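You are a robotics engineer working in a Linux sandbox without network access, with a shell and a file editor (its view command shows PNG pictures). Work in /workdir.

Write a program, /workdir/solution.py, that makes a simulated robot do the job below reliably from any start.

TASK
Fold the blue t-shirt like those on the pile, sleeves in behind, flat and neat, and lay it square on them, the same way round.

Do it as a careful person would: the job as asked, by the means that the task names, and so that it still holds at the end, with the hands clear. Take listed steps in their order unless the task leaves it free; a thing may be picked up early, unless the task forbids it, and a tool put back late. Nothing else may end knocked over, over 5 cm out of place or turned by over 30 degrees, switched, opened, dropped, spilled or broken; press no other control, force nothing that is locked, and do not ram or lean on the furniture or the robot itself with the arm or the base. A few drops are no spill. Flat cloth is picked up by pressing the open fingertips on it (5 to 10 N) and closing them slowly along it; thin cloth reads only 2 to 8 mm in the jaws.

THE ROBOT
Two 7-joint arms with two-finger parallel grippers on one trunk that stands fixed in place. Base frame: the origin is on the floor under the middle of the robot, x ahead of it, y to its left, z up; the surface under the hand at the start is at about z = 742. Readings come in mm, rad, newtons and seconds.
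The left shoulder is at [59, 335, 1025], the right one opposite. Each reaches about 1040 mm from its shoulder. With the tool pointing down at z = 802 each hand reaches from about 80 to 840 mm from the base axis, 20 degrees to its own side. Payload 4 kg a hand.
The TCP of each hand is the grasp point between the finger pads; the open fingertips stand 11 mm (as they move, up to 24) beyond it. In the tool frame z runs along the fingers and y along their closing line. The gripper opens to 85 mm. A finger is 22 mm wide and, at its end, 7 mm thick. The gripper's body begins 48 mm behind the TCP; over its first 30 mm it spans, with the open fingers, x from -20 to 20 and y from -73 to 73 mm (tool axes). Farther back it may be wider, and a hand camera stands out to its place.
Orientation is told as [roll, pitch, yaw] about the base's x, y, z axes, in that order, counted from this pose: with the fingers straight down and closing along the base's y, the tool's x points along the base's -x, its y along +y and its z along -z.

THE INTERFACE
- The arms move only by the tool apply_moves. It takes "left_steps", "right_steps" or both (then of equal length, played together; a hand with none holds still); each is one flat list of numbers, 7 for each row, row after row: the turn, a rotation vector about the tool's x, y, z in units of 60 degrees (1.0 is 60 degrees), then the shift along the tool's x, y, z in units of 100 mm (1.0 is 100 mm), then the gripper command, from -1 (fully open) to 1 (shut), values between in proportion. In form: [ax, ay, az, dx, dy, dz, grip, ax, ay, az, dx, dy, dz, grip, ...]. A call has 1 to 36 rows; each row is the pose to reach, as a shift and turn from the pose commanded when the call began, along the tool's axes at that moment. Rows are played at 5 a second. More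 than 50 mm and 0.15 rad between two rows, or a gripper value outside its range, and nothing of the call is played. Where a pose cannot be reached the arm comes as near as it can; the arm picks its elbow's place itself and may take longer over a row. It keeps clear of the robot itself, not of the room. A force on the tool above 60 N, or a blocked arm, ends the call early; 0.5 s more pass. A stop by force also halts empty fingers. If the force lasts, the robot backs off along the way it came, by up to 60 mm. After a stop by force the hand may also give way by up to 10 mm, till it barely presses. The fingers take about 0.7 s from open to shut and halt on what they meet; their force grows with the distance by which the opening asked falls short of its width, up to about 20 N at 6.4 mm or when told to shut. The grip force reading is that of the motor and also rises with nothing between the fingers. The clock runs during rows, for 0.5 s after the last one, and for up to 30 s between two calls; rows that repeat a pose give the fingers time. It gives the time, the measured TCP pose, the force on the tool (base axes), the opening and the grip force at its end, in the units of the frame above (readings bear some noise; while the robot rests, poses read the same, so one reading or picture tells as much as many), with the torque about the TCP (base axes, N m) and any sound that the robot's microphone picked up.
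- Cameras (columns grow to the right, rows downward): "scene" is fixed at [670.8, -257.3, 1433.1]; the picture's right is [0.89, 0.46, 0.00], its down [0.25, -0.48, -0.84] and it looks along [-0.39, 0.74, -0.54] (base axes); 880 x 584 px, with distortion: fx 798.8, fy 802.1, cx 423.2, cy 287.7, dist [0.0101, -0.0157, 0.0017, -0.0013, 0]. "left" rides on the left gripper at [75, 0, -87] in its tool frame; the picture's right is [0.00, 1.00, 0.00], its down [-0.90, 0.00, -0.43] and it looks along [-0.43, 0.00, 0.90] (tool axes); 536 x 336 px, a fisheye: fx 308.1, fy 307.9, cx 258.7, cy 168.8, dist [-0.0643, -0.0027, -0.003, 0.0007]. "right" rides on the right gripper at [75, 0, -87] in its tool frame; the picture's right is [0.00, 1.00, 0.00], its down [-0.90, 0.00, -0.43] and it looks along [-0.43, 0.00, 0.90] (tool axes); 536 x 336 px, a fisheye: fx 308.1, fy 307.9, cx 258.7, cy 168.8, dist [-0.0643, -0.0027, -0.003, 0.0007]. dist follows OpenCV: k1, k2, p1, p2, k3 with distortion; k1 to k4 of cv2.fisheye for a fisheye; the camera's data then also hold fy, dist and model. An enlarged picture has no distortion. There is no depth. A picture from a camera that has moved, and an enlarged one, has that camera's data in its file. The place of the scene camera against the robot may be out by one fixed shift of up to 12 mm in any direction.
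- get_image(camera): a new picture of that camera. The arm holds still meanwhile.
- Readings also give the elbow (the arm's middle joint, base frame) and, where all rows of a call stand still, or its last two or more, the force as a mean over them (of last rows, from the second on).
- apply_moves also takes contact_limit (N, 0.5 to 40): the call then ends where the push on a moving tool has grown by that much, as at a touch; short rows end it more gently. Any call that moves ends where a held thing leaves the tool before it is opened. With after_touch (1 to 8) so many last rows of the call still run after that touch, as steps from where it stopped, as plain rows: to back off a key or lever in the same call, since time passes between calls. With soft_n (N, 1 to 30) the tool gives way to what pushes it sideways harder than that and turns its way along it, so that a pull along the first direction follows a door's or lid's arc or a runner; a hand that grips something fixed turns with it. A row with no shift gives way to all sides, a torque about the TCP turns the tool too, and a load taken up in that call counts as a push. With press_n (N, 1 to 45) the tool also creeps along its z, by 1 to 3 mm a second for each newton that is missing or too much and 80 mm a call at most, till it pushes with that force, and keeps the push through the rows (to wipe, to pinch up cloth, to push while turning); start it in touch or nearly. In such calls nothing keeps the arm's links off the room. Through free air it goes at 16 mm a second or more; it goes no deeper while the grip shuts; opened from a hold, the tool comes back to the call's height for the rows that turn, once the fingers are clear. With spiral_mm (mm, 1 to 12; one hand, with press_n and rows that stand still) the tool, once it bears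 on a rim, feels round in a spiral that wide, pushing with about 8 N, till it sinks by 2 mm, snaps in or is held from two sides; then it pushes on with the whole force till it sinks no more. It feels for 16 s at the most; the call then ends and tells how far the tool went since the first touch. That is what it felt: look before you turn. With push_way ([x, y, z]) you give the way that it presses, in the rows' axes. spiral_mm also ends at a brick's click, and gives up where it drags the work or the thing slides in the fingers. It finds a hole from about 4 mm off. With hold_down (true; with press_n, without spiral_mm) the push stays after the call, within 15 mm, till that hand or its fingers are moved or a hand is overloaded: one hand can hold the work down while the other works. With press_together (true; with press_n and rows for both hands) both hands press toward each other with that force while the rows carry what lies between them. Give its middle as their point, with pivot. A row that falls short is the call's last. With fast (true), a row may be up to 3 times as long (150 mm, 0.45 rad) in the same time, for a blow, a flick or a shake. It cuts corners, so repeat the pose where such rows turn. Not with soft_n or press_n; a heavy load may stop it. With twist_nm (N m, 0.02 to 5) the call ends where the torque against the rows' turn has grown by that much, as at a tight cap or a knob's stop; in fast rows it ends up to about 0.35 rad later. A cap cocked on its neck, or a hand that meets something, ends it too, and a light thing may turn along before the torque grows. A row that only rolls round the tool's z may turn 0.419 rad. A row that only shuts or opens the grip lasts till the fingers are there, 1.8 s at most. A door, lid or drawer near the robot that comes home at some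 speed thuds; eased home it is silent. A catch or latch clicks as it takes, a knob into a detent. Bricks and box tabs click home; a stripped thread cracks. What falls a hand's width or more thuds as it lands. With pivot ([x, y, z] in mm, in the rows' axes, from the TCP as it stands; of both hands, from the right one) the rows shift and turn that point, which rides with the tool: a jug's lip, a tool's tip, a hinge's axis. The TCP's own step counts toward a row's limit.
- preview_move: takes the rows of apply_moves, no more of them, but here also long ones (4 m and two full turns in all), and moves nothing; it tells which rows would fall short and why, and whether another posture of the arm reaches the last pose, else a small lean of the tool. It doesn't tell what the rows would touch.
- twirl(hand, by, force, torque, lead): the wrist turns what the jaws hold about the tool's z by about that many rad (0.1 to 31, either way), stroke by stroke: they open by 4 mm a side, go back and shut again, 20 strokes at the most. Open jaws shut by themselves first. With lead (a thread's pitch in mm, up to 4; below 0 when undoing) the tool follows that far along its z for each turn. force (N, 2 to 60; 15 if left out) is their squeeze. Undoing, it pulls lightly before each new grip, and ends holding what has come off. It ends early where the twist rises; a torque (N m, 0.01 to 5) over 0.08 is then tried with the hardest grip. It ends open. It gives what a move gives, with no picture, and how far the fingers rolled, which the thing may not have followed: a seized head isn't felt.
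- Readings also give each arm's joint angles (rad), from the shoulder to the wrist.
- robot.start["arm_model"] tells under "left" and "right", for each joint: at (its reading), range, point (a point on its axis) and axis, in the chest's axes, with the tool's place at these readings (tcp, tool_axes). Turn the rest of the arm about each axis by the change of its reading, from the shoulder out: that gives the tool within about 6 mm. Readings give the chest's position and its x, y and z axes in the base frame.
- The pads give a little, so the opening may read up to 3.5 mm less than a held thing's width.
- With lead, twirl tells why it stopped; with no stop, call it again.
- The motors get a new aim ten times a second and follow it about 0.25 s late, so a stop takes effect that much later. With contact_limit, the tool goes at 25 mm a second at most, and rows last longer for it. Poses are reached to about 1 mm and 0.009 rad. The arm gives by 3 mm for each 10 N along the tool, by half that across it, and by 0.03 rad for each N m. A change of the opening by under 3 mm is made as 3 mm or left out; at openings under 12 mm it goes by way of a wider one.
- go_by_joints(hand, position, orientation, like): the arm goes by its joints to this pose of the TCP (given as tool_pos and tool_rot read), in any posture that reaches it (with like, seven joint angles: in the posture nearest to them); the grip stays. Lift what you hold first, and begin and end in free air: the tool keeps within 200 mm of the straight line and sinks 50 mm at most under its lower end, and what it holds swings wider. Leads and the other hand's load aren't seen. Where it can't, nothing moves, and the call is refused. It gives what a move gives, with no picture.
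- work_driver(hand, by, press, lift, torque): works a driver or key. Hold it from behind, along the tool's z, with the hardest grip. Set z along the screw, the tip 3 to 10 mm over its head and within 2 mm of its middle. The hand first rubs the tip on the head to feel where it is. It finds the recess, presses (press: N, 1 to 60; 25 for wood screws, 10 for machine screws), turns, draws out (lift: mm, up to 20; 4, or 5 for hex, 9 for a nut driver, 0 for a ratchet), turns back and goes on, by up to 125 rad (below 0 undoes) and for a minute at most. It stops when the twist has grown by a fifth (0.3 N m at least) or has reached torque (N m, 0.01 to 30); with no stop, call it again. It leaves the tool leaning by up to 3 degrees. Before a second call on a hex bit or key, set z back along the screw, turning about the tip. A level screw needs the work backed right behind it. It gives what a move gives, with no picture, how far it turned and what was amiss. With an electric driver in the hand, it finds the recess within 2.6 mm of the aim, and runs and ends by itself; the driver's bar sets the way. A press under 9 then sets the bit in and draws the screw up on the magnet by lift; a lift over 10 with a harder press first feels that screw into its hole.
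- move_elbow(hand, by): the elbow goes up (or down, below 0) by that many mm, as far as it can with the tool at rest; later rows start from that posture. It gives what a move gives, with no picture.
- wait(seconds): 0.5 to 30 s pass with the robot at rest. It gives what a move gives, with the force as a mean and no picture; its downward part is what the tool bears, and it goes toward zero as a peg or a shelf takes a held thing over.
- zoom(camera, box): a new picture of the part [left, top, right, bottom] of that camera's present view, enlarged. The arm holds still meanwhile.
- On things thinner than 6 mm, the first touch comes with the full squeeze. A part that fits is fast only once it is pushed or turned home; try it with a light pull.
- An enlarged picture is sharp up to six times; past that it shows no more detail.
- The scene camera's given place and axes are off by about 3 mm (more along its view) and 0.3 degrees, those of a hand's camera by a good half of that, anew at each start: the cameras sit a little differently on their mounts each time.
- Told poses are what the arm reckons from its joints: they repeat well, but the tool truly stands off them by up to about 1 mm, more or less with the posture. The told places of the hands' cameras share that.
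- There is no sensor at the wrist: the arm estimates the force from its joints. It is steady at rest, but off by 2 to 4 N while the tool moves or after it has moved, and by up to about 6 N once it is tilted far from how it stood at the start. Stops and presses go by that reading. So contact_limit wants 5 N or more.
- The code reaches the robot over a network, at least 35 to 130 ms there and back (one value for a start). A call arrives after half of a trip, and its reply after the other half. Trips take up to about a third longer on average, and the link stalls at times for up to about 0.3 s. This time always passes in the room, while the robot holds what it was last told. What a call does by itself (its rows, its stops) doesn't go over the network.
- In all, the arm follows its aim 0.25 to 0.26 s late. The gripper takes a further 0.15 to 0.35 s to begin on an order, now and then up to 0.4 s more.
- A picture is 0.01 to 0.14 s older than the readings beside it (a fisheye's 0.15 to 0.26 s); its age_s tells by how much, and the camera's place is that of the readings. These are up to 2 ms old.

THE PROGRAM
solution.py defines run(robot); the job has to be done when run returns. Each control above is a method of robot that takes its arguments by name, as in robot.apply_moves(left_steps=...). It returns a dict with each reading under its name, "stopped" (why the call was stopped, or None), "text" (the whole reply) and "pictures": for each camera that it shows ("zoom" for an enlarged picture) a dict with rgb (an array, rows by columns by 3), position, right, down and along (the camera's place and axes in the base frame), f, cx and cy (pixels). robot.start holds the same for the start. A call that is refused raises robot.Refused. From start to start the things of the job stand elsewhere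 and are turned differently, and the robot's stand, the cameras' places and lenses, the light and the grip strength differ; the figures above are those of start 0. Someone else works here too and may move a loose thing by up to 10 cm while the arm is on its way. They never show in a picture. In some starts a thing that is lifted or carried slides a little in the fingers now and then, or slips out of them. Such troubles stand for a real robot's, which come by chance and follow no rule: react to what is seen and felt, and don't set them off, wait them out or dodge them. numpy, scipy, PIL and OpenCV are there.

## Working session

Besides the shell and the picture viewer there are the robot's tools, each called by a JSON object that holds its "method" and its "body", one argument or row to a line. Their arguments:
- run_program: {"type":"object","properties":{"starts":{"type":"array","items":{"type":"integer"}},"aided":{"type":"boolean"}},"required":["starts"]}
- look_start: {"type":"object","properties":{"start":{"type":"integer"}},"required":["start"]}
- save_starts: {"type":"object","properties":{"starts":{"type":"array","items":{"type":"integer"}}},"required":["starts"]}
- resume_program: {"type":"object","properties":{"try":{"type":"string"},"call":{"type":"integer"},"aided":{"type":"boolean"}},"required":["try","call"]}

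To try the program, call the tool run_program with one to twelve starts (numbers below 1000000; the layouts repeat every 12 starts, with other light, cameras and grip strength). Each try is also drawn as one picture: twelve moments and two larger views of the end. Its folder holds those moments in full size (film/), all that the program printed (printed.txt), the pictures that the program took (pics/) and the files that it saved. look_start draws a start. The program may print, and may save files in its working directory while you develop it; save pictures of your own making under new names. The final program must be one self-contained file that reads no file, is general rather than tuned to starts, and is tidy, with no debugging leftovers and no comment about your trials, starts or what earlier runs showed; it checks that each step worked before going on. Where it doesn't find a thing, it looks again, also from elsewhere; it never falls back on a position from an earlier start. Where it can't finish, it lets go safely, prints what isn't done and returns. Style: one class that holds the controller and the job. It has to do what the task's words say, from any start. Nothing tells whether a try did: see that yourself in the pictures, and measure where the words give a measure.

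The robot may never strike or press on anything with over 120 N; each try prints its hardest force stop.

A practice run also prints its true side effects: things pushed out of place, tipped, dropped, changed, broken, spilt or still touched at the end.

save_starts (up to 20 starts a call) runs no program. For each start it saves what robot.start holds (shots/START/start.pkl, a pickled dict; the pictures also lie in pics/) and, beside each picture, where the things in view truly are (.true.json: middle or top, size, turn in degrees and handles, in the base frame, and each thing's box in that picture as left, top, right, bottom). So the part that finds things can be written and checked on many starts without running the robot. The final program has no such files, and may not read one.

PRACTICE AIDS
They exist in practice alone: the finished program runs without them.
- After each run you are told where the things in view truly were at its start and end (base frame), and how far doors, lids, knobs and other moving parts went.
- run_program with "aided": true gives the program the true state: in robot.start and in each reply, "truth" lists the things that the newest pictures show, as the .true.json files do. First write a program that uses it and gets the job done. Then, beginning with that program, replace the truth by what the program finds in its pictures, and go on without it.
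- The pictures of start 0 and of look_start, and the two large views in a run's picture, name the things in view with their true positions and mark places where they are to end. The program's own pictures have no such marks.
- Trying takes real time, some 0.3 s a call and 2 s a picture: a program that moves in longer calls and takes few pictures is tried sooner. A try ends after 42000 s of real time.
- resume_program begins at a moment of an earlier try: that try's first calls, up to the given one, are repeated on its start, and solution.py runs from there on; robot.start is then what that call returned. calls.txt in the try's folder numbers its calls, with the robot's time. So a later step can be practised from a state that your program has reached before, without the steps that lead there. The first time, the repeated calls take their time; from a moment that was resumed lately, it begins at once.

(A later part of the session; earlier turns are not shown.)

View /workdir/v/m0.png

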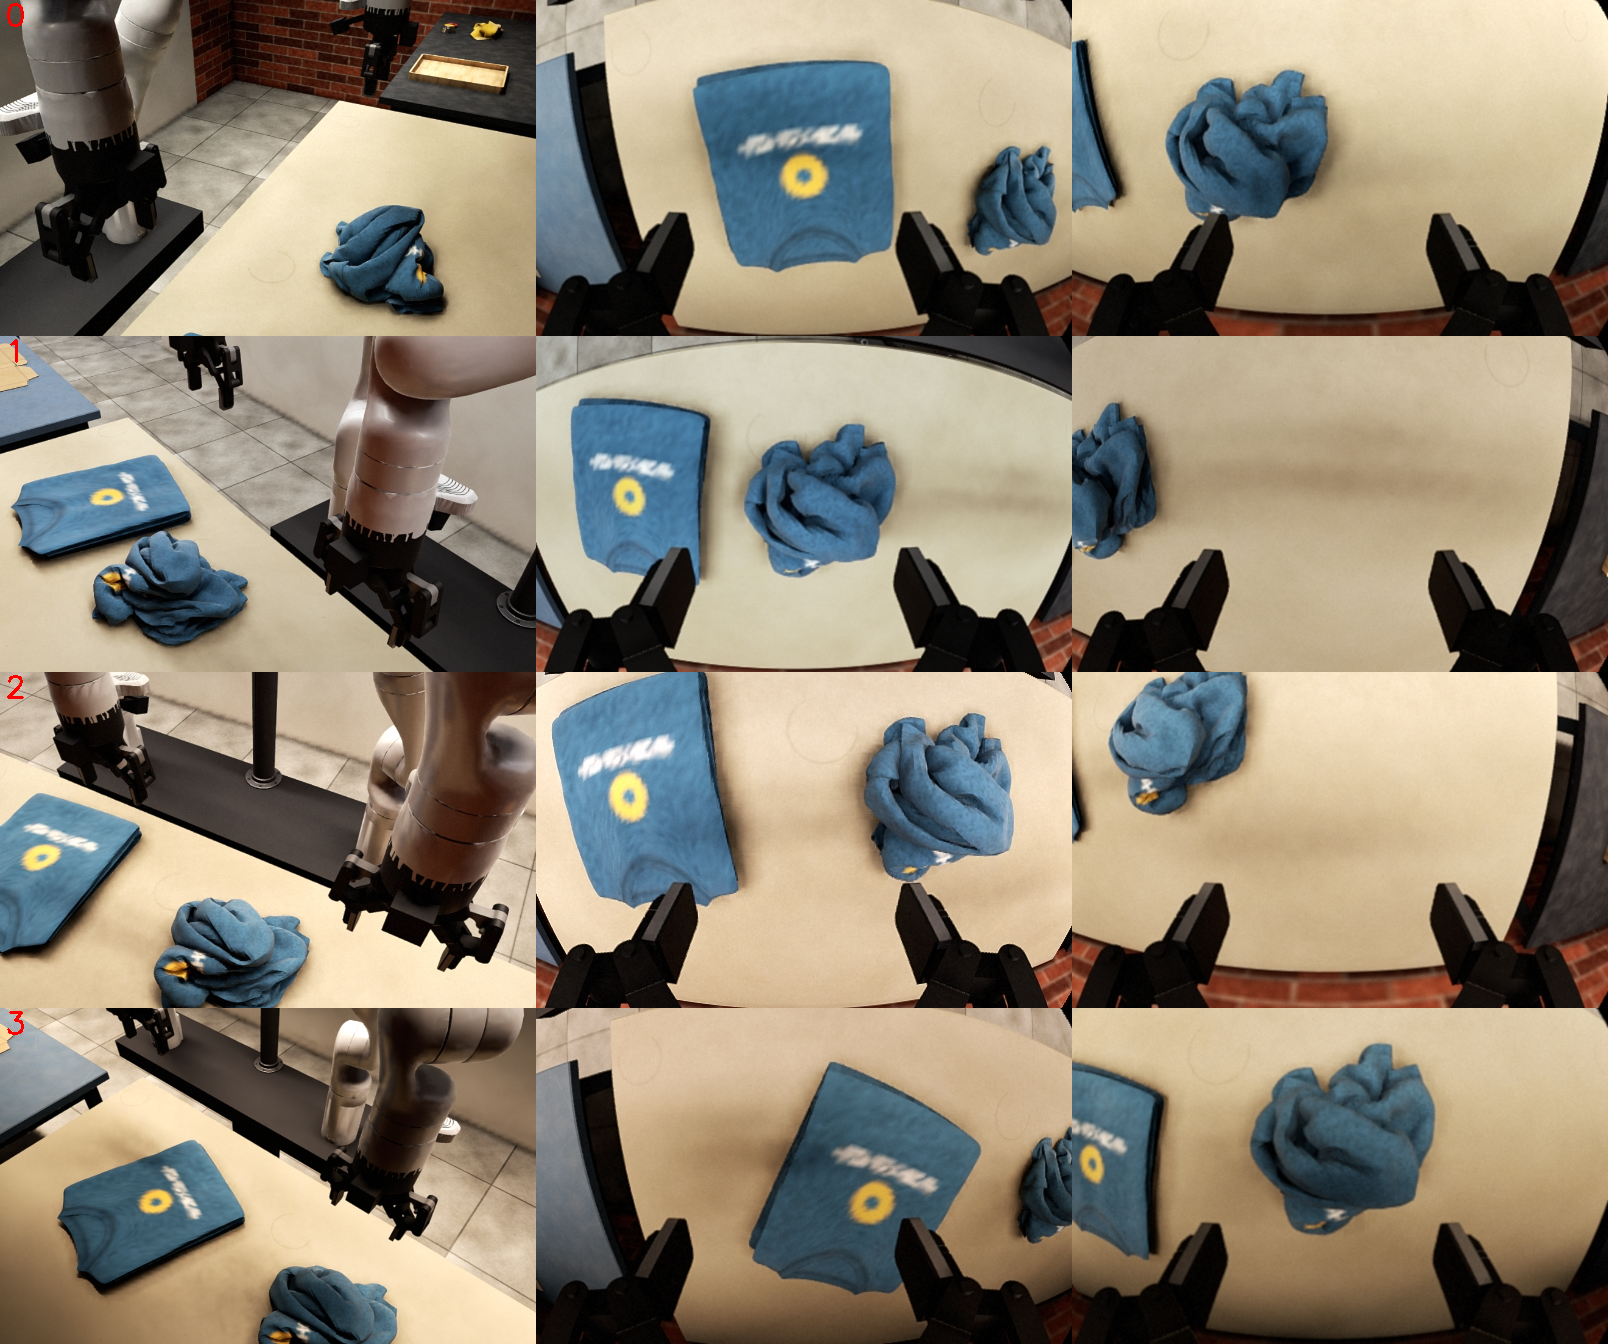

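View /workdir/v/m4.png

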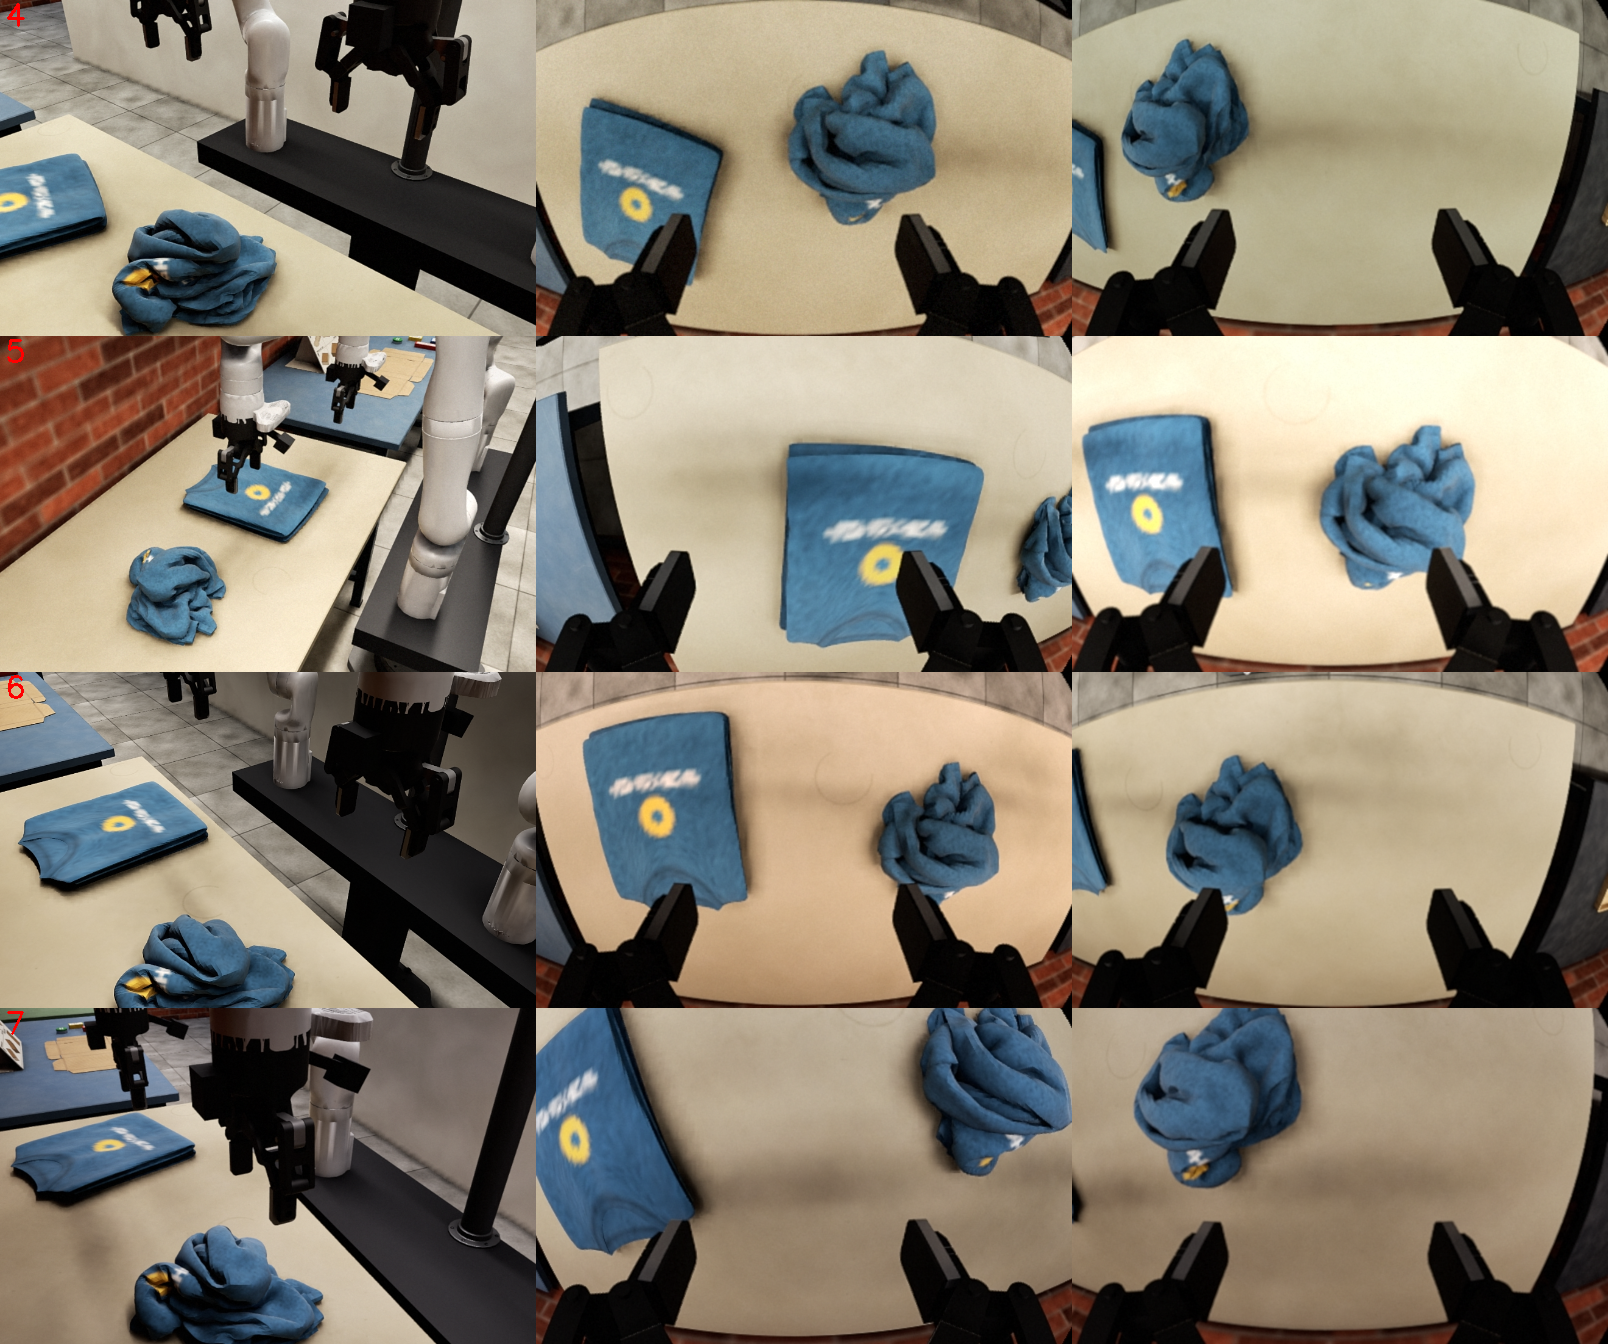

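View /workdir/v/m8.png

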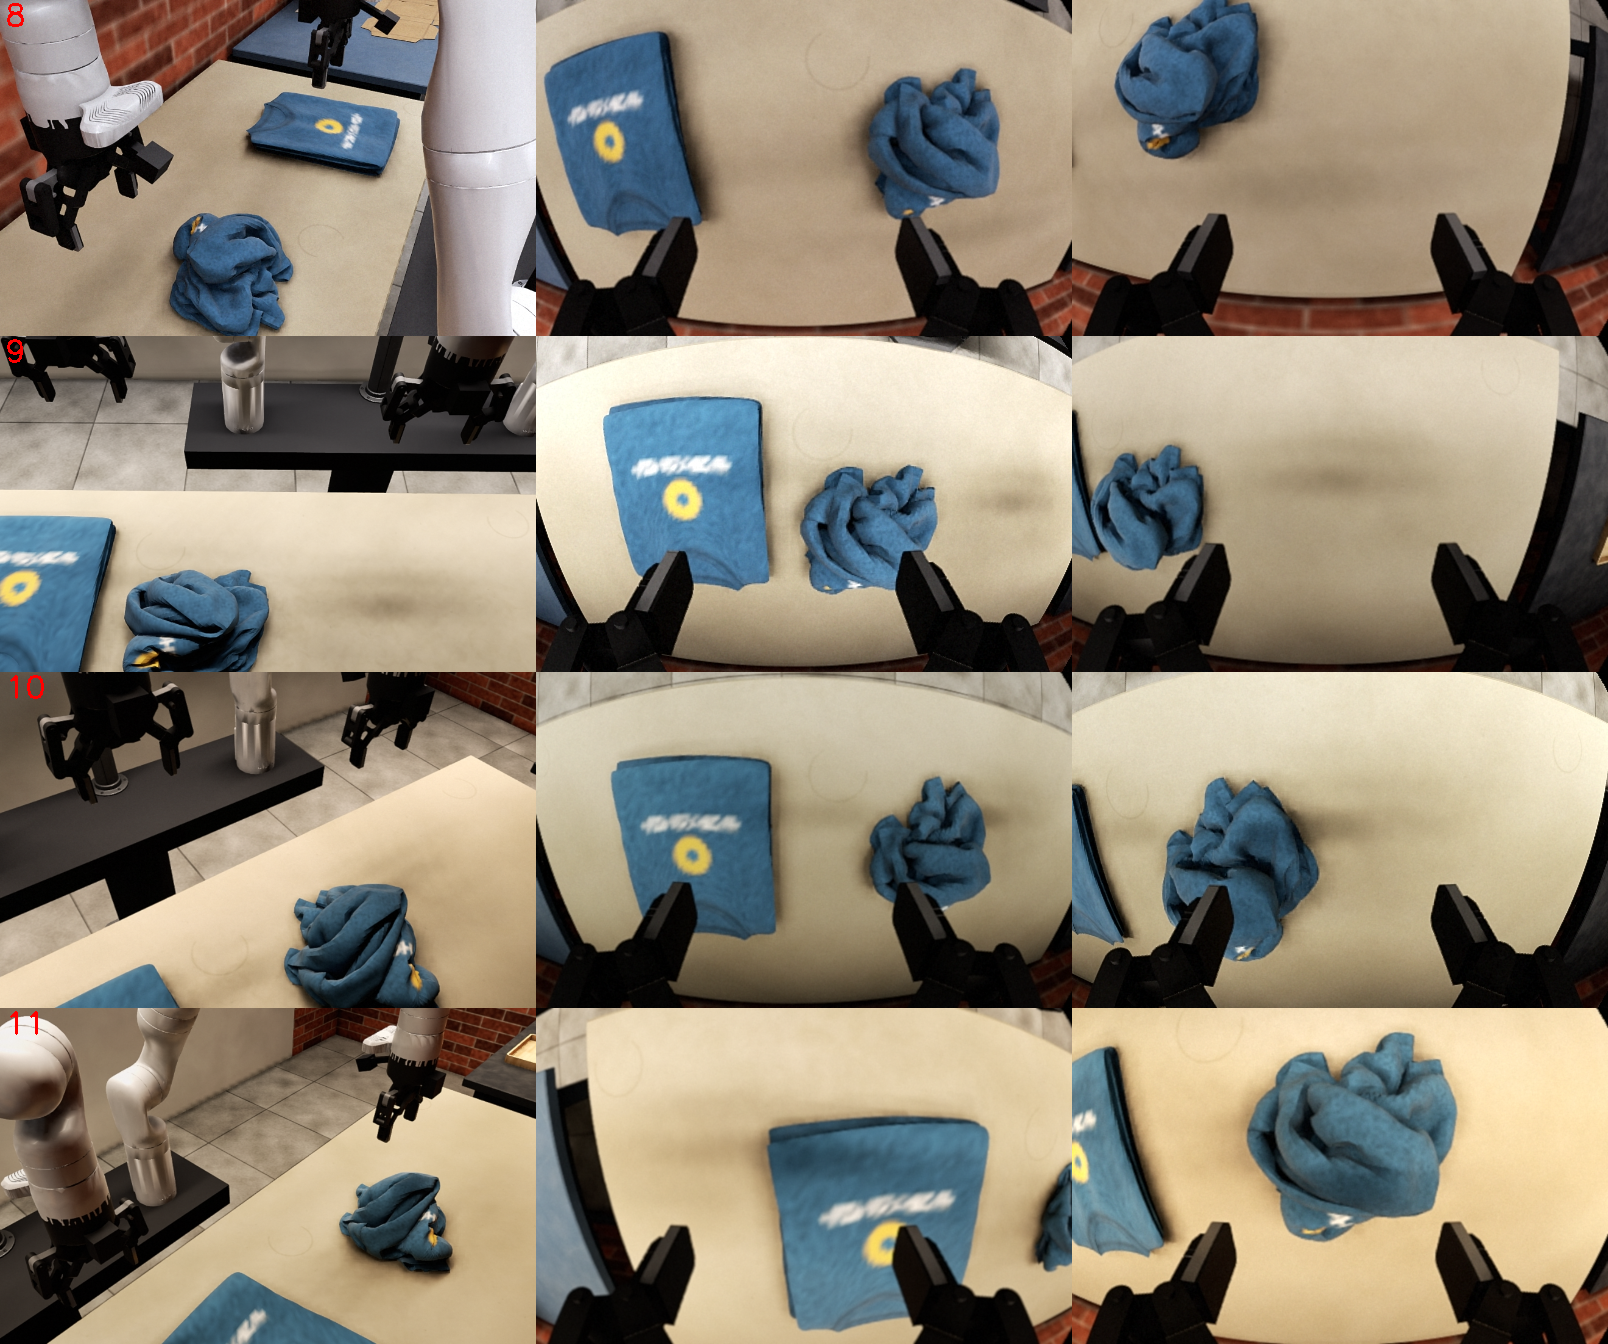

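View /workdir/v/m12.png

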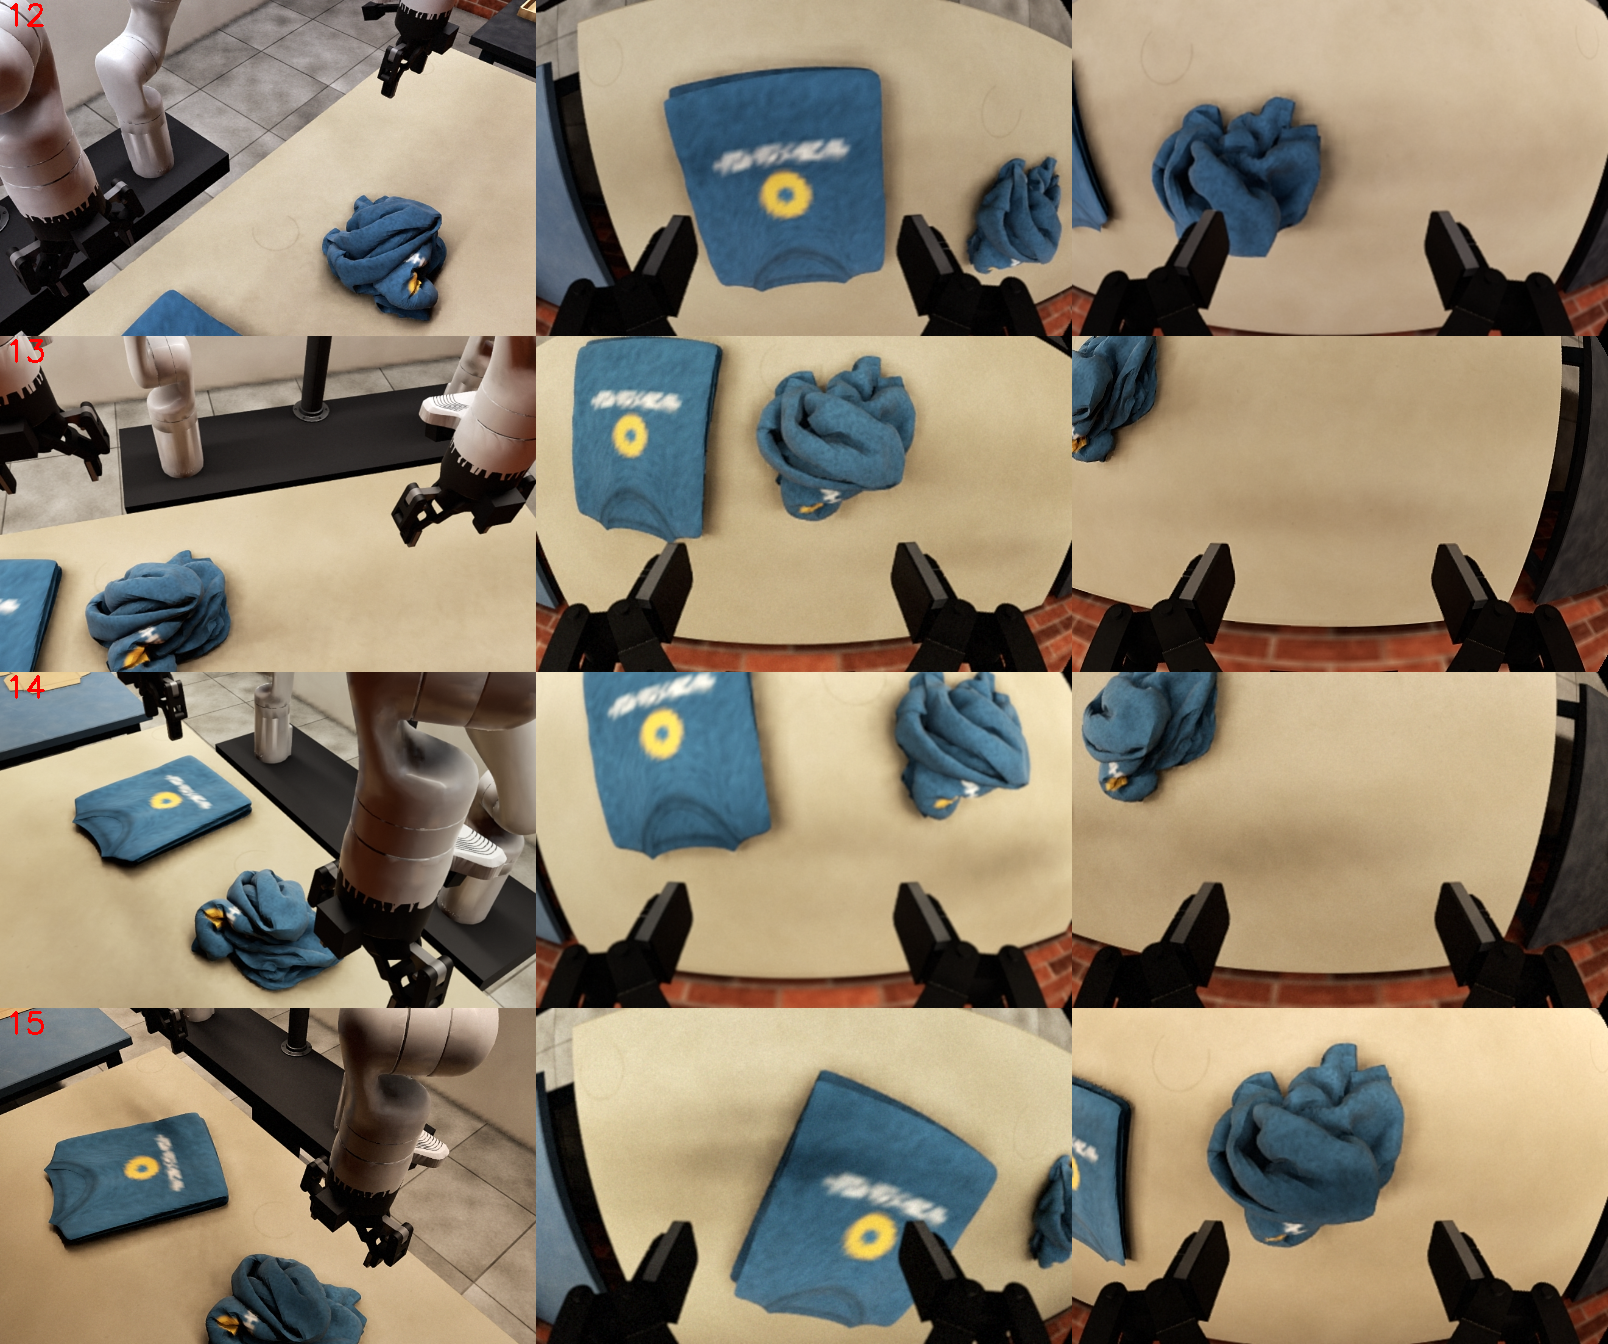

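```bash
cd /workdir; cat > ls_true.py <<'E'
import json,pickle,glob,numpy as np
for i in range(20):
    d=pickle.load(open(f'shots/{i}/start.pkl','rb'))
    print(i,d['left_tool_pos'],d['right_tool_pos'],d['chest position'],d['pictures']['scene']['position'],d['pictures']['scene']['along'],d['pictures']['scene']['f'],d['pictures']['scene']['rgb'].shape,d['pictures']['left']['f'],d['pictures']['left']['rgb'].shape,d['pictures']['left'].get('model'))
    seen=set()
    for f in glob.glob(f'shots/{i}/pics/*.true.json'):
        for t in json.load(open(f))['things']:
            t.pop('box',None); s=json.dumps(t)
            if s not in seen: seen.add(s); print('   ',s)
E
python3 ls_true.py; python3 -c "
import sys,pkgutil
import importlib.metadata as m
print([(d.metadata['Name'],d.version) for d in m.distributions()])"; lscpu
```

```text
0 [484.7, 593.3, 1083.2] [376.1, 13.7, 1092.7] [-0.1, -0.0, 1024.8] [ 670.8 -257.3 1433.1] [-0.3877  0.7441 -0.5441] 798.8 (584, 880, 3) 308.1 (336, 536, 3) fisheye
    {"name": "blue t-shirt", "centre": [573.0, 462.0, 783.0], "corners": [[702.0, 403.0, 744.0], [626.0, 569.0, 749.0], [462.0, 557.0, 755.0], [515.0, 364.0, 771.0]], "top_z": 883.0, "own_corners": [[466.0, 557.0, 744.0], [581.0, 479.0, 743.0], [463.0, 426.0, 745.0], [541.0, 562.0, 743.0]], "lies_open": 0.13, "neck": [698.0, 397.0, 751.0]}
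    {"name": "folded blue t-shirt", "centre": [530.0, 30.0, 771.0], "size": [286.0, 372.0, 20.0], "yaw": -83.0, "tilt": 0, "foot_top_z": [762.0, 781.0]}
    {"name": "folded blue t-shirt", "centre": [534.0, 30.0, 751.0], "size": [286.0, 372.0, 20.0], "yaw": -85.0, "tilt": 0, "foot_top_z": [738.0, 764.0]}
1 [375.3, -36.0, 1028.4] [301.4, -452.2, 1119.4] [0.1, 0.1, 1024.7] [ 674.8  163.6 1450.7] [-0.4703 -0.6325 -0.6154] 798.8 (584, 880, 3) 308.1 (336, 536, 3) fisheye
    {"name": "blue t-shirt", "centre": [438.0, -415.0, 783.0], "corners": [[576.0, -443.0, 744.0], [465.0, -298.0, 750.0], [308.0, -348.0, 755.0], [403.0, -523.0, 771.0]], "top_z": 883.0, "own_corners": [[312.0, -347.0, 744.0], [441.0, -396.0, 743.0], [339.0, -475.0, 745.0], [384.0, -324.0, 743.0]], "lies_open": 0.13, "neck": [574.0, -450.0, 751.0]}
2 [459.8, 426.1, 1108.3] [376.0, -15.0, 1053.0] [0.0, 0.1, 1024.8] [ 734.9  420.8 1535.2] [-0.5712 -0.32   -0.7558] 798.8 (584, 880, 3) 308.1 (336, 536, 3) fisheye
    {"name": "blue t-shirt", "centre": [411.0, 185.0, 783.0], "corners": [[547.0, 148.0, 744.0], [446.0, 300.0, 749.0], [286.0, 261.0, 755.0], [369.0, 79.0, 771.0]], "top_z": 883.0, "own_corners": [[290.0, 262.0, 744.0], [416.0, 203.0, 743.0], [308.0, 132.0, 745.0], [363.0, 279.0, 743.0]], "lies_open": 0.13, "neck": [544.0, 141.0, 751.0]}
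    {"name": "folded blue t-shirt", "centre": [428.0, -248.0, 771.0], "size": [286.0, 372.0, 20.0], "yaw": -84.0, "tilt": 0, "foot_top_z": [762.0, 781.0]}
    {"name": "folded blue t-shirt", "centre": [433.0, -250.0, 751.0], "size": [286.0, 372.0, 20.0], "yaw": -87.0, "tilt": 0, "foot_top_z": [738.0, 764.0]}
3 [451.6, 572.4, 1060.2] [374.4, 37.1, 1074.9] [0.0, 0.0, 1024.8] [ 785.4  656.5 1555.6] [-0.4613 -0.3871 -0.7984] 693.9 (584, 880, 3) 308.1 (336, 536, 3) fisheye
    {"name": "blue t-shirt", "centre": [512.0, 587.0, 783.0], "corners": [[652.0, 566.0, 744.0], [534.0, 705.0, 749.0], [379.0, 648.0, 755.0], [483.0, 477.0, 771.0]], "top_z": 883.0, "own_corners": [[383.0, 649.0, 744.0], [515.0, 606.0, 743.0], [416.0, 522.0, 745.0], [454.0, 675.0, 743.0]], "lies_open": 0.13, "neck": [650.0, 559.0, 751.0]}
    {"name": "folded blue t-shirt", "centre": [549.0, 146.0, 771.0], "size": [286.0, 372.0, 20.0], "yaw": -110.0, "tilt": 0, "foot_top_z": [762.0, 781.0]}
    {"name": "folded blue t-shirt", "centre": [548.0, 146.0, 751.0], "size": [286.0, 372.0, 20.0], "yaw": -113.0, "tilt": 0, "foot_top_z": [738.0, 764.0]}
4 [437.2, 142.3, 1116.8] [407.2, -214.2, 1106.6] [-0.1, 0.0, 1024.8] [ 848.9  348.9 1334.7] [-0.6366 -0.5583 -0.532 ] 798.8 (584, 880, 3) 308.1 (336, 536, 3) fisheye
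    {"name": "blue t-shirt", "centre": [495.0, -110.0, 783.0], "corners": [[636.0, -94.0, 744.0], [485.0, 10.0, 749.0], [351.0, -87.0, 755.0], [496.0, -224.0, 771.0]], "top_z": 883.0, "own_corners": [[354.0, -84.0, 744.0], [493.0, -91.0, 743.0], [420.0, -198.0, 745.0], [416.0, -41.0, 743.0]], "lies_open": 0.13, "neck": [636.0, -101.0, 751.0]}
5 [425.8, 466.4, 1082.9] [375.0, 29.8, 1029.7] [-0.0, -0.1, 1024.8] [  58.2 1113.2 1631. ] [ 0.3584 -0.6883 -0.6307] 798.8 (584, 880, 3) 308.1 (336, 536, 3) fisheye
    {"name": "blue t-shirt", "centre": [557.0, 566.0, 783.0], "corners": [[697.0, 547.0, 744.0], [589.0, 682.0, 753.0], [423.0, 624.0, 755.0], [530.0, 455.0, 771.0]], "top_z": 883.0, "own_corners": [[427.0, 626.0, 744.0], [560.0, 585.0, 743.0], [463.0, 500.0, 745.0], [498.0, 653.0, 743.0]], "lies_open": 0.13, "neck": [696.0, 540.0, 751.0]}
    {"name": "folded blue t-shirt", "centre": [579.0, 155.0, 771.0], "size": [286.0, 372.0, 20.0], "yaw": -91.0, "tilt": 0, "foot_top_z": [762.0, 781.0]}
    {"name": "folded blue t-shirt", "centre": [585.0, 146.0, 751.0], "size": [286.0, 372.0, 20.0], "yaw": -93.0, "tilt": 0, "foot_top_z": [738.0, 764.0]}
6 [446.9, 309.2, 1115.9] [447.3, -106.3, 1120.5] [0.0, 0.0, 1024.8] [ 771.3  572.5 1402.1] [-0.4438 -0.6627 -0.6032] 798.8 (584, 880, 3) 308.1 (336, 536, 3) fisheye
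    {"name": "blue t-shirt", "centre": [585.0, 144.0, 783.0], "corners": [[726.0, 161.0, 744.0], [587.0, 264.0, 753.0], [441.0, 167.0, 755.0], [587.0, 30.0, 771.0]], "top_z": 883.0, "own_corners": [[444.0, 169.0, 744.0], [583.0, 163.0, 743.0], [510.0, 56.0, 745.0], [506.0, 213.0, 743.0]], "lies_open": 0.13, "neck": [726.0, 154.0, 751.0]}
    {"name": "folded blue t-shirt", "centre": [556.0, -334.0, 771.0], "size": [286.0, 372.0, 20.0], "yaw": -88.0, "tilt": 0, "foot_top_z": [762.0, 781.0]}
    {"name": "folded blue t-shirt", "centre": [561.0, -340.0, 751.0], "size": [286.0, 372.0, 20.0], "yaw": -90.0, "tilt": 0, "foot_top_z": [738.0, 764.0]}
7 [435.8, 147.1, 1063.8] [473.7, -266.8, 1015.9] [-0.3, -0.2, 1024.8] [ 590.5  485.8 1300. ] [-0.3491 -0.7857 -0.5107] 798.8 (584, 880, 3) 308.1 (336, 536, 3) fisheye
    {"name": "blue t-shirt", "centre": [421.0, -10.0, 783.0], "corners": [[563.0, -18.0, 744.0], [432.0, 110.0, 749.0], [284.0, 38.0, 755.0], [403.0, -122.0, 771.0]], "top_z": 883.0, "own_corners": [[287.0, 40.0, 744.0], [422.0, 9.0, 743.0], [332.0, -83.0, 745.0], [356.0, 72.0, 743.0]], "lies_open": 0.13, "neck": [561.0, -25.0, 751.0]}
    {"name": "folded blue t-shirt", "centre": [518.0, -572.0, 771.0], "size": [286.0, 372.0, 20.0], "yaw": -72.0, "tilt": 0, "foot_top_z": [762.0, 781.0]}
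    {"name": "folded blue t-shirt", "centre": [522.0, -581.0, 751.0], "size": [286.0, 372.0, 20.0], "yaw": -74.0, "tilt": 0, "foot_top_z": [738.0, 764.0]}
8 [482.6, 399.9, 1095.4] [374.1, -41.5, 1095.4] [-0.0, -0.1, 1024.8] [ 176.   669.9 1466.3] [ 0.3303 -0.7073 -0.6249] 798.8 (584, 880, 3) 308.1 (336, 536, 3) fisheye
    {"name": "blue t-shirt", "centre": [454.0, 178.0, 783.0], "corners": [[592.0, 146.0, 744.0], [497.0, 290.0, 753.0], [326.0, 249.0, 755.0], [409.0, 73.0, 773.0]], "top_z": 883.0, "own_corners": [[330.0, 250.0, 744.0], [458.0, 197.0, 743.0], [353.0, 121.0, 745.0], [403.0, 271.0, 743.0]], "lies_open": 0.13, "neck": [589.0, 139.0, 751.0]}
9 [454.8, -67.6, 1095.2] [409.0, -523.3, 1124.5] [0.1, -0.1, 1024.8] [ 916.9 -289.9 1539.8] [-0.5997 -0.0052 -0.8002] 798.8 (584, 880, 3) 308.1 (336, 536, 3) fisheye
    {"name": "blue t-shirt", "centre": [598.0, -402.0, 783.0], "corners": [[727.0, -461.0, 744.0], [651.0, -295.0, 749.0], [487.0, -308.0, 755.0], [540.0, -501.0, 772.0]], "top_z": 883.0, "own_corners": [[491.0, -308.0, 744.0], [606.0, -386.0, 743.0], [488.0, -439.0, 745.0], [566.0, -302.0, 743.0]], "lies_open": 0.13, "neck": [723.0, -467.0, 751.0]}
    {"name": "folded blue t-shirt", "centre": [553.0, -707.0, 771.0], "size": [286.0, 372.0, 20.0], "yaw": -90.0, "tilt": 0, "foot_top_z": [762.0, 781.0]}
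    {"name": "folded blue t-shirt", "centre": [559.0, -716.0, 751.0], "size": [286.0, 372.0, 20.0], "yaw": -93.0, "tilt": 0, "foot_top_z": [738.0, 764.0]}
10 [466.5, 278.6, 1022.2] [449.5, -97.6, 1118.1] [0.0, -0.1, 1024.8] [ 878.1 -229.7 1433.6] [-0.5923  0.4058 -0.6961] 798.8 (584, 880, 3) 308.1 (336, 536, 3) fisheye
    {"name": "blue t-shirt", "centre": [620.0, 142.0, 783.0], "corners": [[755.0, 182.0, 744.0], [602.0, 261.0, 753.0], [474.0, 141.0, 755.0], [640.0, 30.0, 771.0]], "top_z": 883.0, "own_corners": [[477.0, 143.0, 744.0], [614.0, 160.0, 743.0], [561.0, 43.0, 745.0], [530.0, 197.0, 743.0]], "lies_open": 0.13, "neck": [757.0, 175.0, 752.0]}
    {"name": "folded blue t-shirt", "centre": [631.0, -270.0, 771.0], "size": [286.0, 372.0, 20.0], "yaw": -91.0, "tilt": 0, "foot_top_z": [762.0, 781.0]}
    {"name": "folded blue t-shirt", "centre": [637.0, -279.0, 751.0], "size": [286.0, 372.0, 20.0], "yaw": -93.0, "tilt": 0, "foot_top_z": [738.0, 764.0]}
11 [487.9, 572.5, 1015.0] [375.3, 28.0, 994.4] [0.1, -0.1, 1024.8] [ 788.4 -126.4 1506.5] [-0.5095  0.5616 -0.6519] 798.8 (584, 880, 3) 308.1 (336, 536, 3) fisheye
    {"name": "blue t-shirt", "centre": [528.0, 592.0, 783.0], "corners": [[666.0, 561.0, 744.0], [558.0, 708.0, 749.0], [400.0, 662.0, 755.0], [491.0, 484.0, 771.0]], "top_z": 884.0, "own_corners": [[404.0, 663.0, 744.0], [532.0, 611.0, 743.0], [428.0, 534.0, 745.0], [476.0, 684.0, 743.0]], "lies_open": 0.13, "neck": [663.0, 554.0, 751.0]}
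    {"name": "folded blue t-shirt", "centre": [564.0, 156.0, 771.0], "size": [286.0, 372.0, 20.0], "yaw": -83.0, "tilt": 0, "foot_top_z": [762.0, 781.0]}
    {"name": "folded blue t-shirt", "centre": [568.0, 156.0, 751.0], "size": [286.0, 372.0, 20.0], "yaw": -85.0, "tilt": 0, "foot_top_z": [738.0, 764.0]}
12 [452.4, 600.8, 1041.9] [373.5, 41.4, 1044.6] [-0.0, 0.0, 1024.7] [ 706.8  -46.1 1550.6] [-0.4404  0.4832 -0.7567] 798.8 (584, 880, 3) 308.1 (336, 536, 3) fisheye
    {"name": "blue t-shirt", "centre": [573.0, 462.0, 783.0], "corners": [[702.0, 402.0, 744.0], [626.0, 569.0, 749.0], [462.0, 556.0, 755.0], [515.0, 364.0, 771.0]], "top_z": 883.0, "own_corners": [[466.0, 556.0, 744.0], [581.0, 479.0, 743.0], [463.0, 426.0, 745.0], [542.0, 562.0, 743.0]], "lies_open": 0.13, "neck": [698.0, 396.0, 751.0]}
    {"name": "folded blue t-shirt", "centre": [530.0, 30.0, 771.0], "size": [286.0, 372.0, 20.0], "yaw": -83.0, "tilt": 0, "foot_top_z": [762.0, 781.0]}
    {"name": "folded blue t-shirt", "centre": [534.0, 30.0, 751.0], "size": [286.0, 372.0, 20.0], "yaw": -85.0, "tilt": 0, "foot_top_z": [738.0, 764.0]}
13 [542.1, -37.9, 1060.9] [406.7, -477.0, 1120.4] [-0.0, 0.0, 1024.9] [ 818.3 -336.5 1539.1] [-0.6019  0.1303 -0.7879] 798.8 (584, 880, 3) 308.1 (336, 536, 3) fisheye
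    {"name": "blue t-shirt", "centre": [438.0, -415.0, 783.0], "corners": [[576.0, -443.0, 744.0], [465.0, -298.0, 750.0], [308.0, -348.0, 755.0], [404.0, -523.0, 771.0]], "top_z": 883.0, "own_corners": [[312.0, -347.0, 744.0], [441.0, -396.0, 743.0], [339.0, -475.0, 745.0], [384.0, -324.0, 743.0]], "lies_open": 0.13, "neck": [574.0, -450.0, 751.0]}
    {"name": "folded blue t-shirt", "centre": [437.0, -744.0, 771.0], "size": [286.0, 372.0, 20.0], "yaw": -100.0, "tilt": 0, "foot_top_z": [762.0, 781.0]}
14 [494.8, 461.3, 1077.2] [455.5, -64.8, 1091.4] [0.1, 0.1, 1024.9] [ 704.7  619.5 1484.5] [-0.3881 -0.6103 -0.6906] 798.8 (584, 880, 3) 308.1 (336, 536, 3) fisheye
    {"name": "blue t-shirt", "centre": [411.0, 185.0, 783.0], "corners": [[547.0, 148.0, 744.0], [446.0, 300.0, 749.0], [286.0, 261.0, 755.0], [369.0, 79.0, 771.0]], "top_z": 883.0, "own_corners": [[290.0, 262.0, 744.0], [416.0, 203.0, 743.0], [308.0, 132.0, 745.0], [363.0, 279.0, 743.0]], "lies_open": 0.13, "neck": [544.0, 141.0, 751.0]}
    {"name": "folded blue t-shirt", "centre": [428.0, -248.0, 771.0], "size": [286.0, 372.0, 20.0], "yaw": -84.0, "tilt": 0, "foot_top_z": [762.0, 781.0]}
    {"name": "folded blue t-shirt", "centre": [433.0, -250.0, 751.0], "size": [286.0, 372.0, 20.0], "yaw": -87.0, "tilt": 0, "foot_top_z": [738.0, 764.0]}
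15 [452.6, 618.3, 1029.5] [372.0, 56.9, 994.5] [0.1, 0.0, 1024.7] [ 712.3  759.6 1517.3] [-0.3832 -0.4723 -0.7937] 731.8 (584, 880, 3) 308.1 (336, 536, 3) fisheye
    {"name": "blue t-shirt", "centre": [512.0, 587.0, 783.0], "corners": [[652.0, 566.0, 744.0], [534.0, 705.0, 749.0], [379.0, 648.0, 755.0], [483.0, 477.0, 771.0]], "top_z": 883.0, "own_corners": [[383.0, 649.0, 744.0], [515.0, 606.0, 743.0], [416.0, 522.0, 745.0], [454.0, 675.0, 743.0]], "lies_open": 0.13, "neck": [650.0, 559.0, 751.0]}
    {"name": "folded blue t-shirt", "centre": [549.0, 146.0, 771.0], "size": [286.0, 372.0, 20.0], "yaw": -110.0, "tilt": 0, "foot_top_z": [762.0, 781.0]}
    {"name": "folded blue t-shirt", "centre": [548.0, 146.0, 751.0], "size": [286.0, 372.0, 20.0], "yaw": -113.0, "tilt": 0, "foot_top_z": [738.0, 764.0]}
16 [446.8, 107.2, 1102.0] [467.6, -277.0, 1032.4] [-0.0, -0.0, 1024.8] [ 822.6 -162.5 1512.8] [-0.5779  0.122  -0.8069] 798.8 (584, 880, 3) 308.1 (336, 536, 3) fisheye
    {"name": "blue t-shirt", "centre": [495.0, -110.0, 783.0], "corners": [[636.0, -94.0, 744.0], [485.0, 10.0, 749.0], [351.0, -87.0, 755.0], [496.0, -224.0, 771.0]], "top_z": 883.0, "own_corners": [[354.0, -84.0, 744.0], [493.0, -91.0, 743.0], [420.0, -198.0, 745.0], [416.0, -41.0, 743.0]], "lies_open": 0.13, "neck": [636.0, -101.0, 751.0]}
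    {"name": "folded blue t-shirt", "centre": [626.0, -512.0, 771.0], "size": [286.0, 372.0, 20.0], "yaw": -110.0, "tilt": 0, "foot_top_z": [762.0, 781.0]}
    {"name": "folded blue t-shirt", "centre": [625.0, -511.0, 751.0], "size": [286.0, 372.0, 20.0], "yaw": -113.0, "tilt": 0, "foot_top_z": [738.0, 764.0]}
17 [336.4, 498.1, 1053.0] [453.4, 77.0, 1077.9] [0.0, -0.2, 1024.8] [ 678.9 -214.6 1445. ] [-0.318   0.7648 -0.5603] 798.8 (584, 880, 3) 308.1 (336, 536, 3) fisheye
    {"name": "blue t-shirt", "centre": [557.0, 566.0, 783.0], "corners": [[697.0, 547.0, 744.0], [589.0, 682.0, 753.0], [423.0, 624.0, 755.0], [530.0, 455.0, 771.0]], "top_z": 883.0, "own_corners": [[427.0, 626.0, 744.0], [560.0, 585.0, 743.0], [463.0, 500.0, 745.0], [498.0, 653.0, 743.0]], "lies_open": 0.13, "neck": [696.0, 540.0, 751.0]}
    {"name": "folded blue t-shirt", "centre": [579.0, 155.0, 771.0], "size": [286.0, 372.0, 20.0], "yaw": -91.0, "tilt": 0, "foot_top_z": [762.0, 781.0]}
    {"name": "folded blue t-shirt", "centre": [585.0, 146.0, 751.0], "size": [286.0, 372.0, 20.0], "yaw": -93.0, "tilt": 0, "foot_top_z": [738.0, 764.0]}
18 [468.2, 275.9, 1079.9] [437.6, -139.7, 1104.5] [0.0, -0.1, 1024.7] [ 865.6  532.3 1318.4] [-0.5777 -0.6227 -0.5278] 792.4 (584, 880, 3) 308.1 (336, 536, 3) fisheye
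    {"name": "blue t-shirt", "centre": [585.0, 144.0, 783.0], "corners": [[726.0, 161.0, 744.0], [587.0, 264.0, 753.0], [441.0, 167.0, 755.0], [587.0, 30.0, 771.0]], "top_z": 883.0, "own_corners": [[444.0, 169.0, 744.0], [583.0, 163.0, 743.0], [510.0, 56.0, 745.0], [506.0, 213.0, 743.0]], "lies_open": 0.13, "neck": [726.0, 154.0, 751.0]}
    {"name": "folded blue t-shirt", "centre": [556.0, -334.0, 771.0], "size": [286.0, 372.0, 20.0], "yaw": -88.0, "tilt": 0, "foot_top_z": [762.0, 781.0]}
    {"name": "folded blue t-shirt", "centre": [561.0, -340.0, 751.0], "size": [286.0, 372.0, 20.0], "yaw": -90.0, "tilt": 0, "foot_top_z": [738.0, 764.0]}
19 [447.8, 102.9, 1113.3] [412.8, -203.3, 1097.7] [-0.1, 0.1, 1024.8] [ 797.9 -273.5 1410.4] [-0.6461  0.3712 -0.6669] 798.8 (584, 880, 3) 308.1 (336, 536, 3) fisheye
    {"name": "blue t-shirt", "centre": [421.0, -10.0, 783.0], "corners": [[563.0, -18.0, 744.0], [432.0, 110.0, 749.0], [284.0, 38.0, 755.0], [403.0, -122.0, 771.0]], "top_z": 883.0, "own_corners": [[287.0, 40.0, 744.0], [422.0, 9.0, 743.0], [332.0, -83.0, 745.0], [356.0, 72.0, 743.0]], "lies_open": 0.13, "neck": [561.0, -25.0, 751.0]}
[('opencv-python-headless', '4.12.0.88'), ('PyOpenGL', '3.1.10'), ('scipy', '1.16.1'), ('pillow', '12.3.0'), ('fsspec', '2024.12.0'), ('numpy', '2.3.5'), ('absl-py', '2.2.2'), ('glfw', '2.10.0'), ('mujoco', '3.10.0'), ('etils', '1.12.0'), ('typing_extensions', '4.15.0'), ('importlib_resources', '6.4.4'), ('zipp', '3.21.0')]bash: lscpu: command not found
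```

```bash
cd /workdir; mkdir -p dev; cat > dev/base.py <<'E'
import time
import cv2
import numpy as np
from scipy.spatial.transform import Rotation as Rot, Slerp

DOWN = np.diag([-1.0, 1.0, -1.0])
HANDS = ("left", "right")

def ori(yaw=0.0, pitch=0.0, roll=0.0):
    return Rot.from_euler("xyz", np.radians([roll, pitch, yaw])).as_matrix() @ DOWN

class Base:
    def __init__(s, robot):
        s.robot = robot
        s.last = robot.start
        s.grip = {h: (-1.0 if s.last[h + "_width"] > 80 else 1.0 if s.last[h + "_finger_force"] > 5 else 1 - s.last[h + "_width"] / 42.5) for h in HANDS}
        s.t0 = time.time()
    def pos(s, h): return np.array(s.last[h + "_tool_pos"], float)
    def rot(s, h): return Rot.from_euler("xyz", s.last[h + "_tool_rot"]).as_matrix() @ DOWN
    def log(s, *a):
        L = s.last
        print(f"[{time.time()-s.t0:6.0f}s t={L['time']:.1f}]", *a, "|", *(f"{h[0]}:{np.round(s.pos(h)).astype(int).tolist()} F{np.round(L[h+'_wrist_force'],1).tolist()} w{L[h+'_width']} g{L[h+'_finger_force']}" for h in HANDS), L.get("stopped"), flush=True)
    def move(s, step=45.0, turn=0.14, hold=0, **kw):
        """left=/right= lists of (pos, R, grip) waypoints."""
        paths = {h: kw.pop(h) for h in HANDS if h in kw}
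        n = len(next(iter(paths.values())))
        cur = {h: (s.pos(h), s.rot(h), s.grip[h]) for h in paths}
        rows = {h: [] for h in paths}
        for i in range(n):
            nxt = {}
            k = 1
            for h in paths:
                w = list(paths[h][i]) + [None] * 3
                p = cur[h][0] if w[0] is None else np.array(w[0], float)
                R = cur[h][1] if w[1] is None else w[1]
                g = cur[h][2] if w[2] is None else w[2]
                nxt[h] = (p, R, g)
                k = max(k, int(np.ceil(np.linalg.norm(p - cur[h][0]) / step)), int(np.ceil(Rot.from_matrix(cur[h][1].T @ R).magnitude() / turn)), w[3] or 1)
            for h in paths:
                a, b = cur[h], nxt[h]
                rv = Rot.from_matrix(a[1].T @ b[1]).as_rotvec()
                for j in range(1, k + 1):
                    t = j / k
                    rows[h].append((a[0] + t * (b[0] - a[0]), a[1] @ Rot.from_rotvec(rv * t).as_matrix(), a[2] + t * (b[2] - a[2])))
            cur = nxt
        for h in rows: rows[h] += [rows[h][-1]] * hold
        return s.play(rows, **kw)
    def play(s, rows, **kw):
        n = len(next(iter(rows.values())))
        for i in range(0, n, 36):
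            args = {}
            for h in rows:
                p0, R0 = s.pos(h), s.rot(h)
                flat = []
                for p, R, g in rows[h][i:i + 36]:
                    flat += list(Rot.from_matrix(R0.T @ R).as_rotvec() / np.radians(60)) + list(R0.T @ (p - p0) / 100) + [float(np.clip(g, -1, 1))]
                    s.grip[h] = g
                args[h + "_steps"] = [float(x) for x in flat]
            s.last = s.robot.apply_moves(**args, **kw)
            if s.last["stopped"]: break
        return s.last
    def rel(s, rows, **kw):
        args = {}
        for h in rows:
            args[h + "_steps"] = [float(x) for r in rows[h] for x in r]
            s.grip[h] = rows[h][-1][6]
        s.last = s.robot.apply_moves(**args, **kw)
        return s.last
    def pic(s, cam):
        r = s.robot.get_image(camera=cam)
        s.truth = r.get("truth")
        return r["pictures"][cam]
E
cat > dev/e1.py <<'E'
def run(robot):
    import os
    print(os.getcwd())
    b = Base(robot)
    T = {t["name"]: t for t in robot.start["truth"]} if isinstance(robot.start["truth"], list) else robot.start["truth"]
    print(T)
    b.log("start")
    r = b.move(left=[([450, 330, 1300], ori())], right=[([450, -250, 1300], ori())])
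    print(r["text"], list(r["pictures"].keys()), r.keys())
    b.log("up")
    b.pic("left"); b.log("pic"); b.pic("right"); b.log("pic")
    n = np.array(T["blue t-shirt"]["neck"])
    p = n + [-20, 0, 0]
    b.move(left=[([p[0], p[1], 900], ori(90))]); b.log("over")
    b.move(left=[([p[0], p[1], 800],)]); b.log("over")
    b.move(left=[([p[0], p[1], 745],)], contact_limit=7); b.log("touch")
    b.rel({"left": [[0,0,0,0,0,0,g] for g in list(np.linspace(-1,1,12))+[1,1]]}, press_n=7); b.log("closed")
    b.move(left=[([p[0], p[1], 1100],),([500, 150, 1450],ori(90))]); b.log("lift")
    b.move(right=[([450, -350, 1050], ori(90, -65))]); b.log("look")
    b.pic("right"); b.pic("scene"); b.pic("left"); b.log("pics"); print(b.truth)
E
cat dev/base.py dev/e1.py > solution.py
```

```text
(no output)
```

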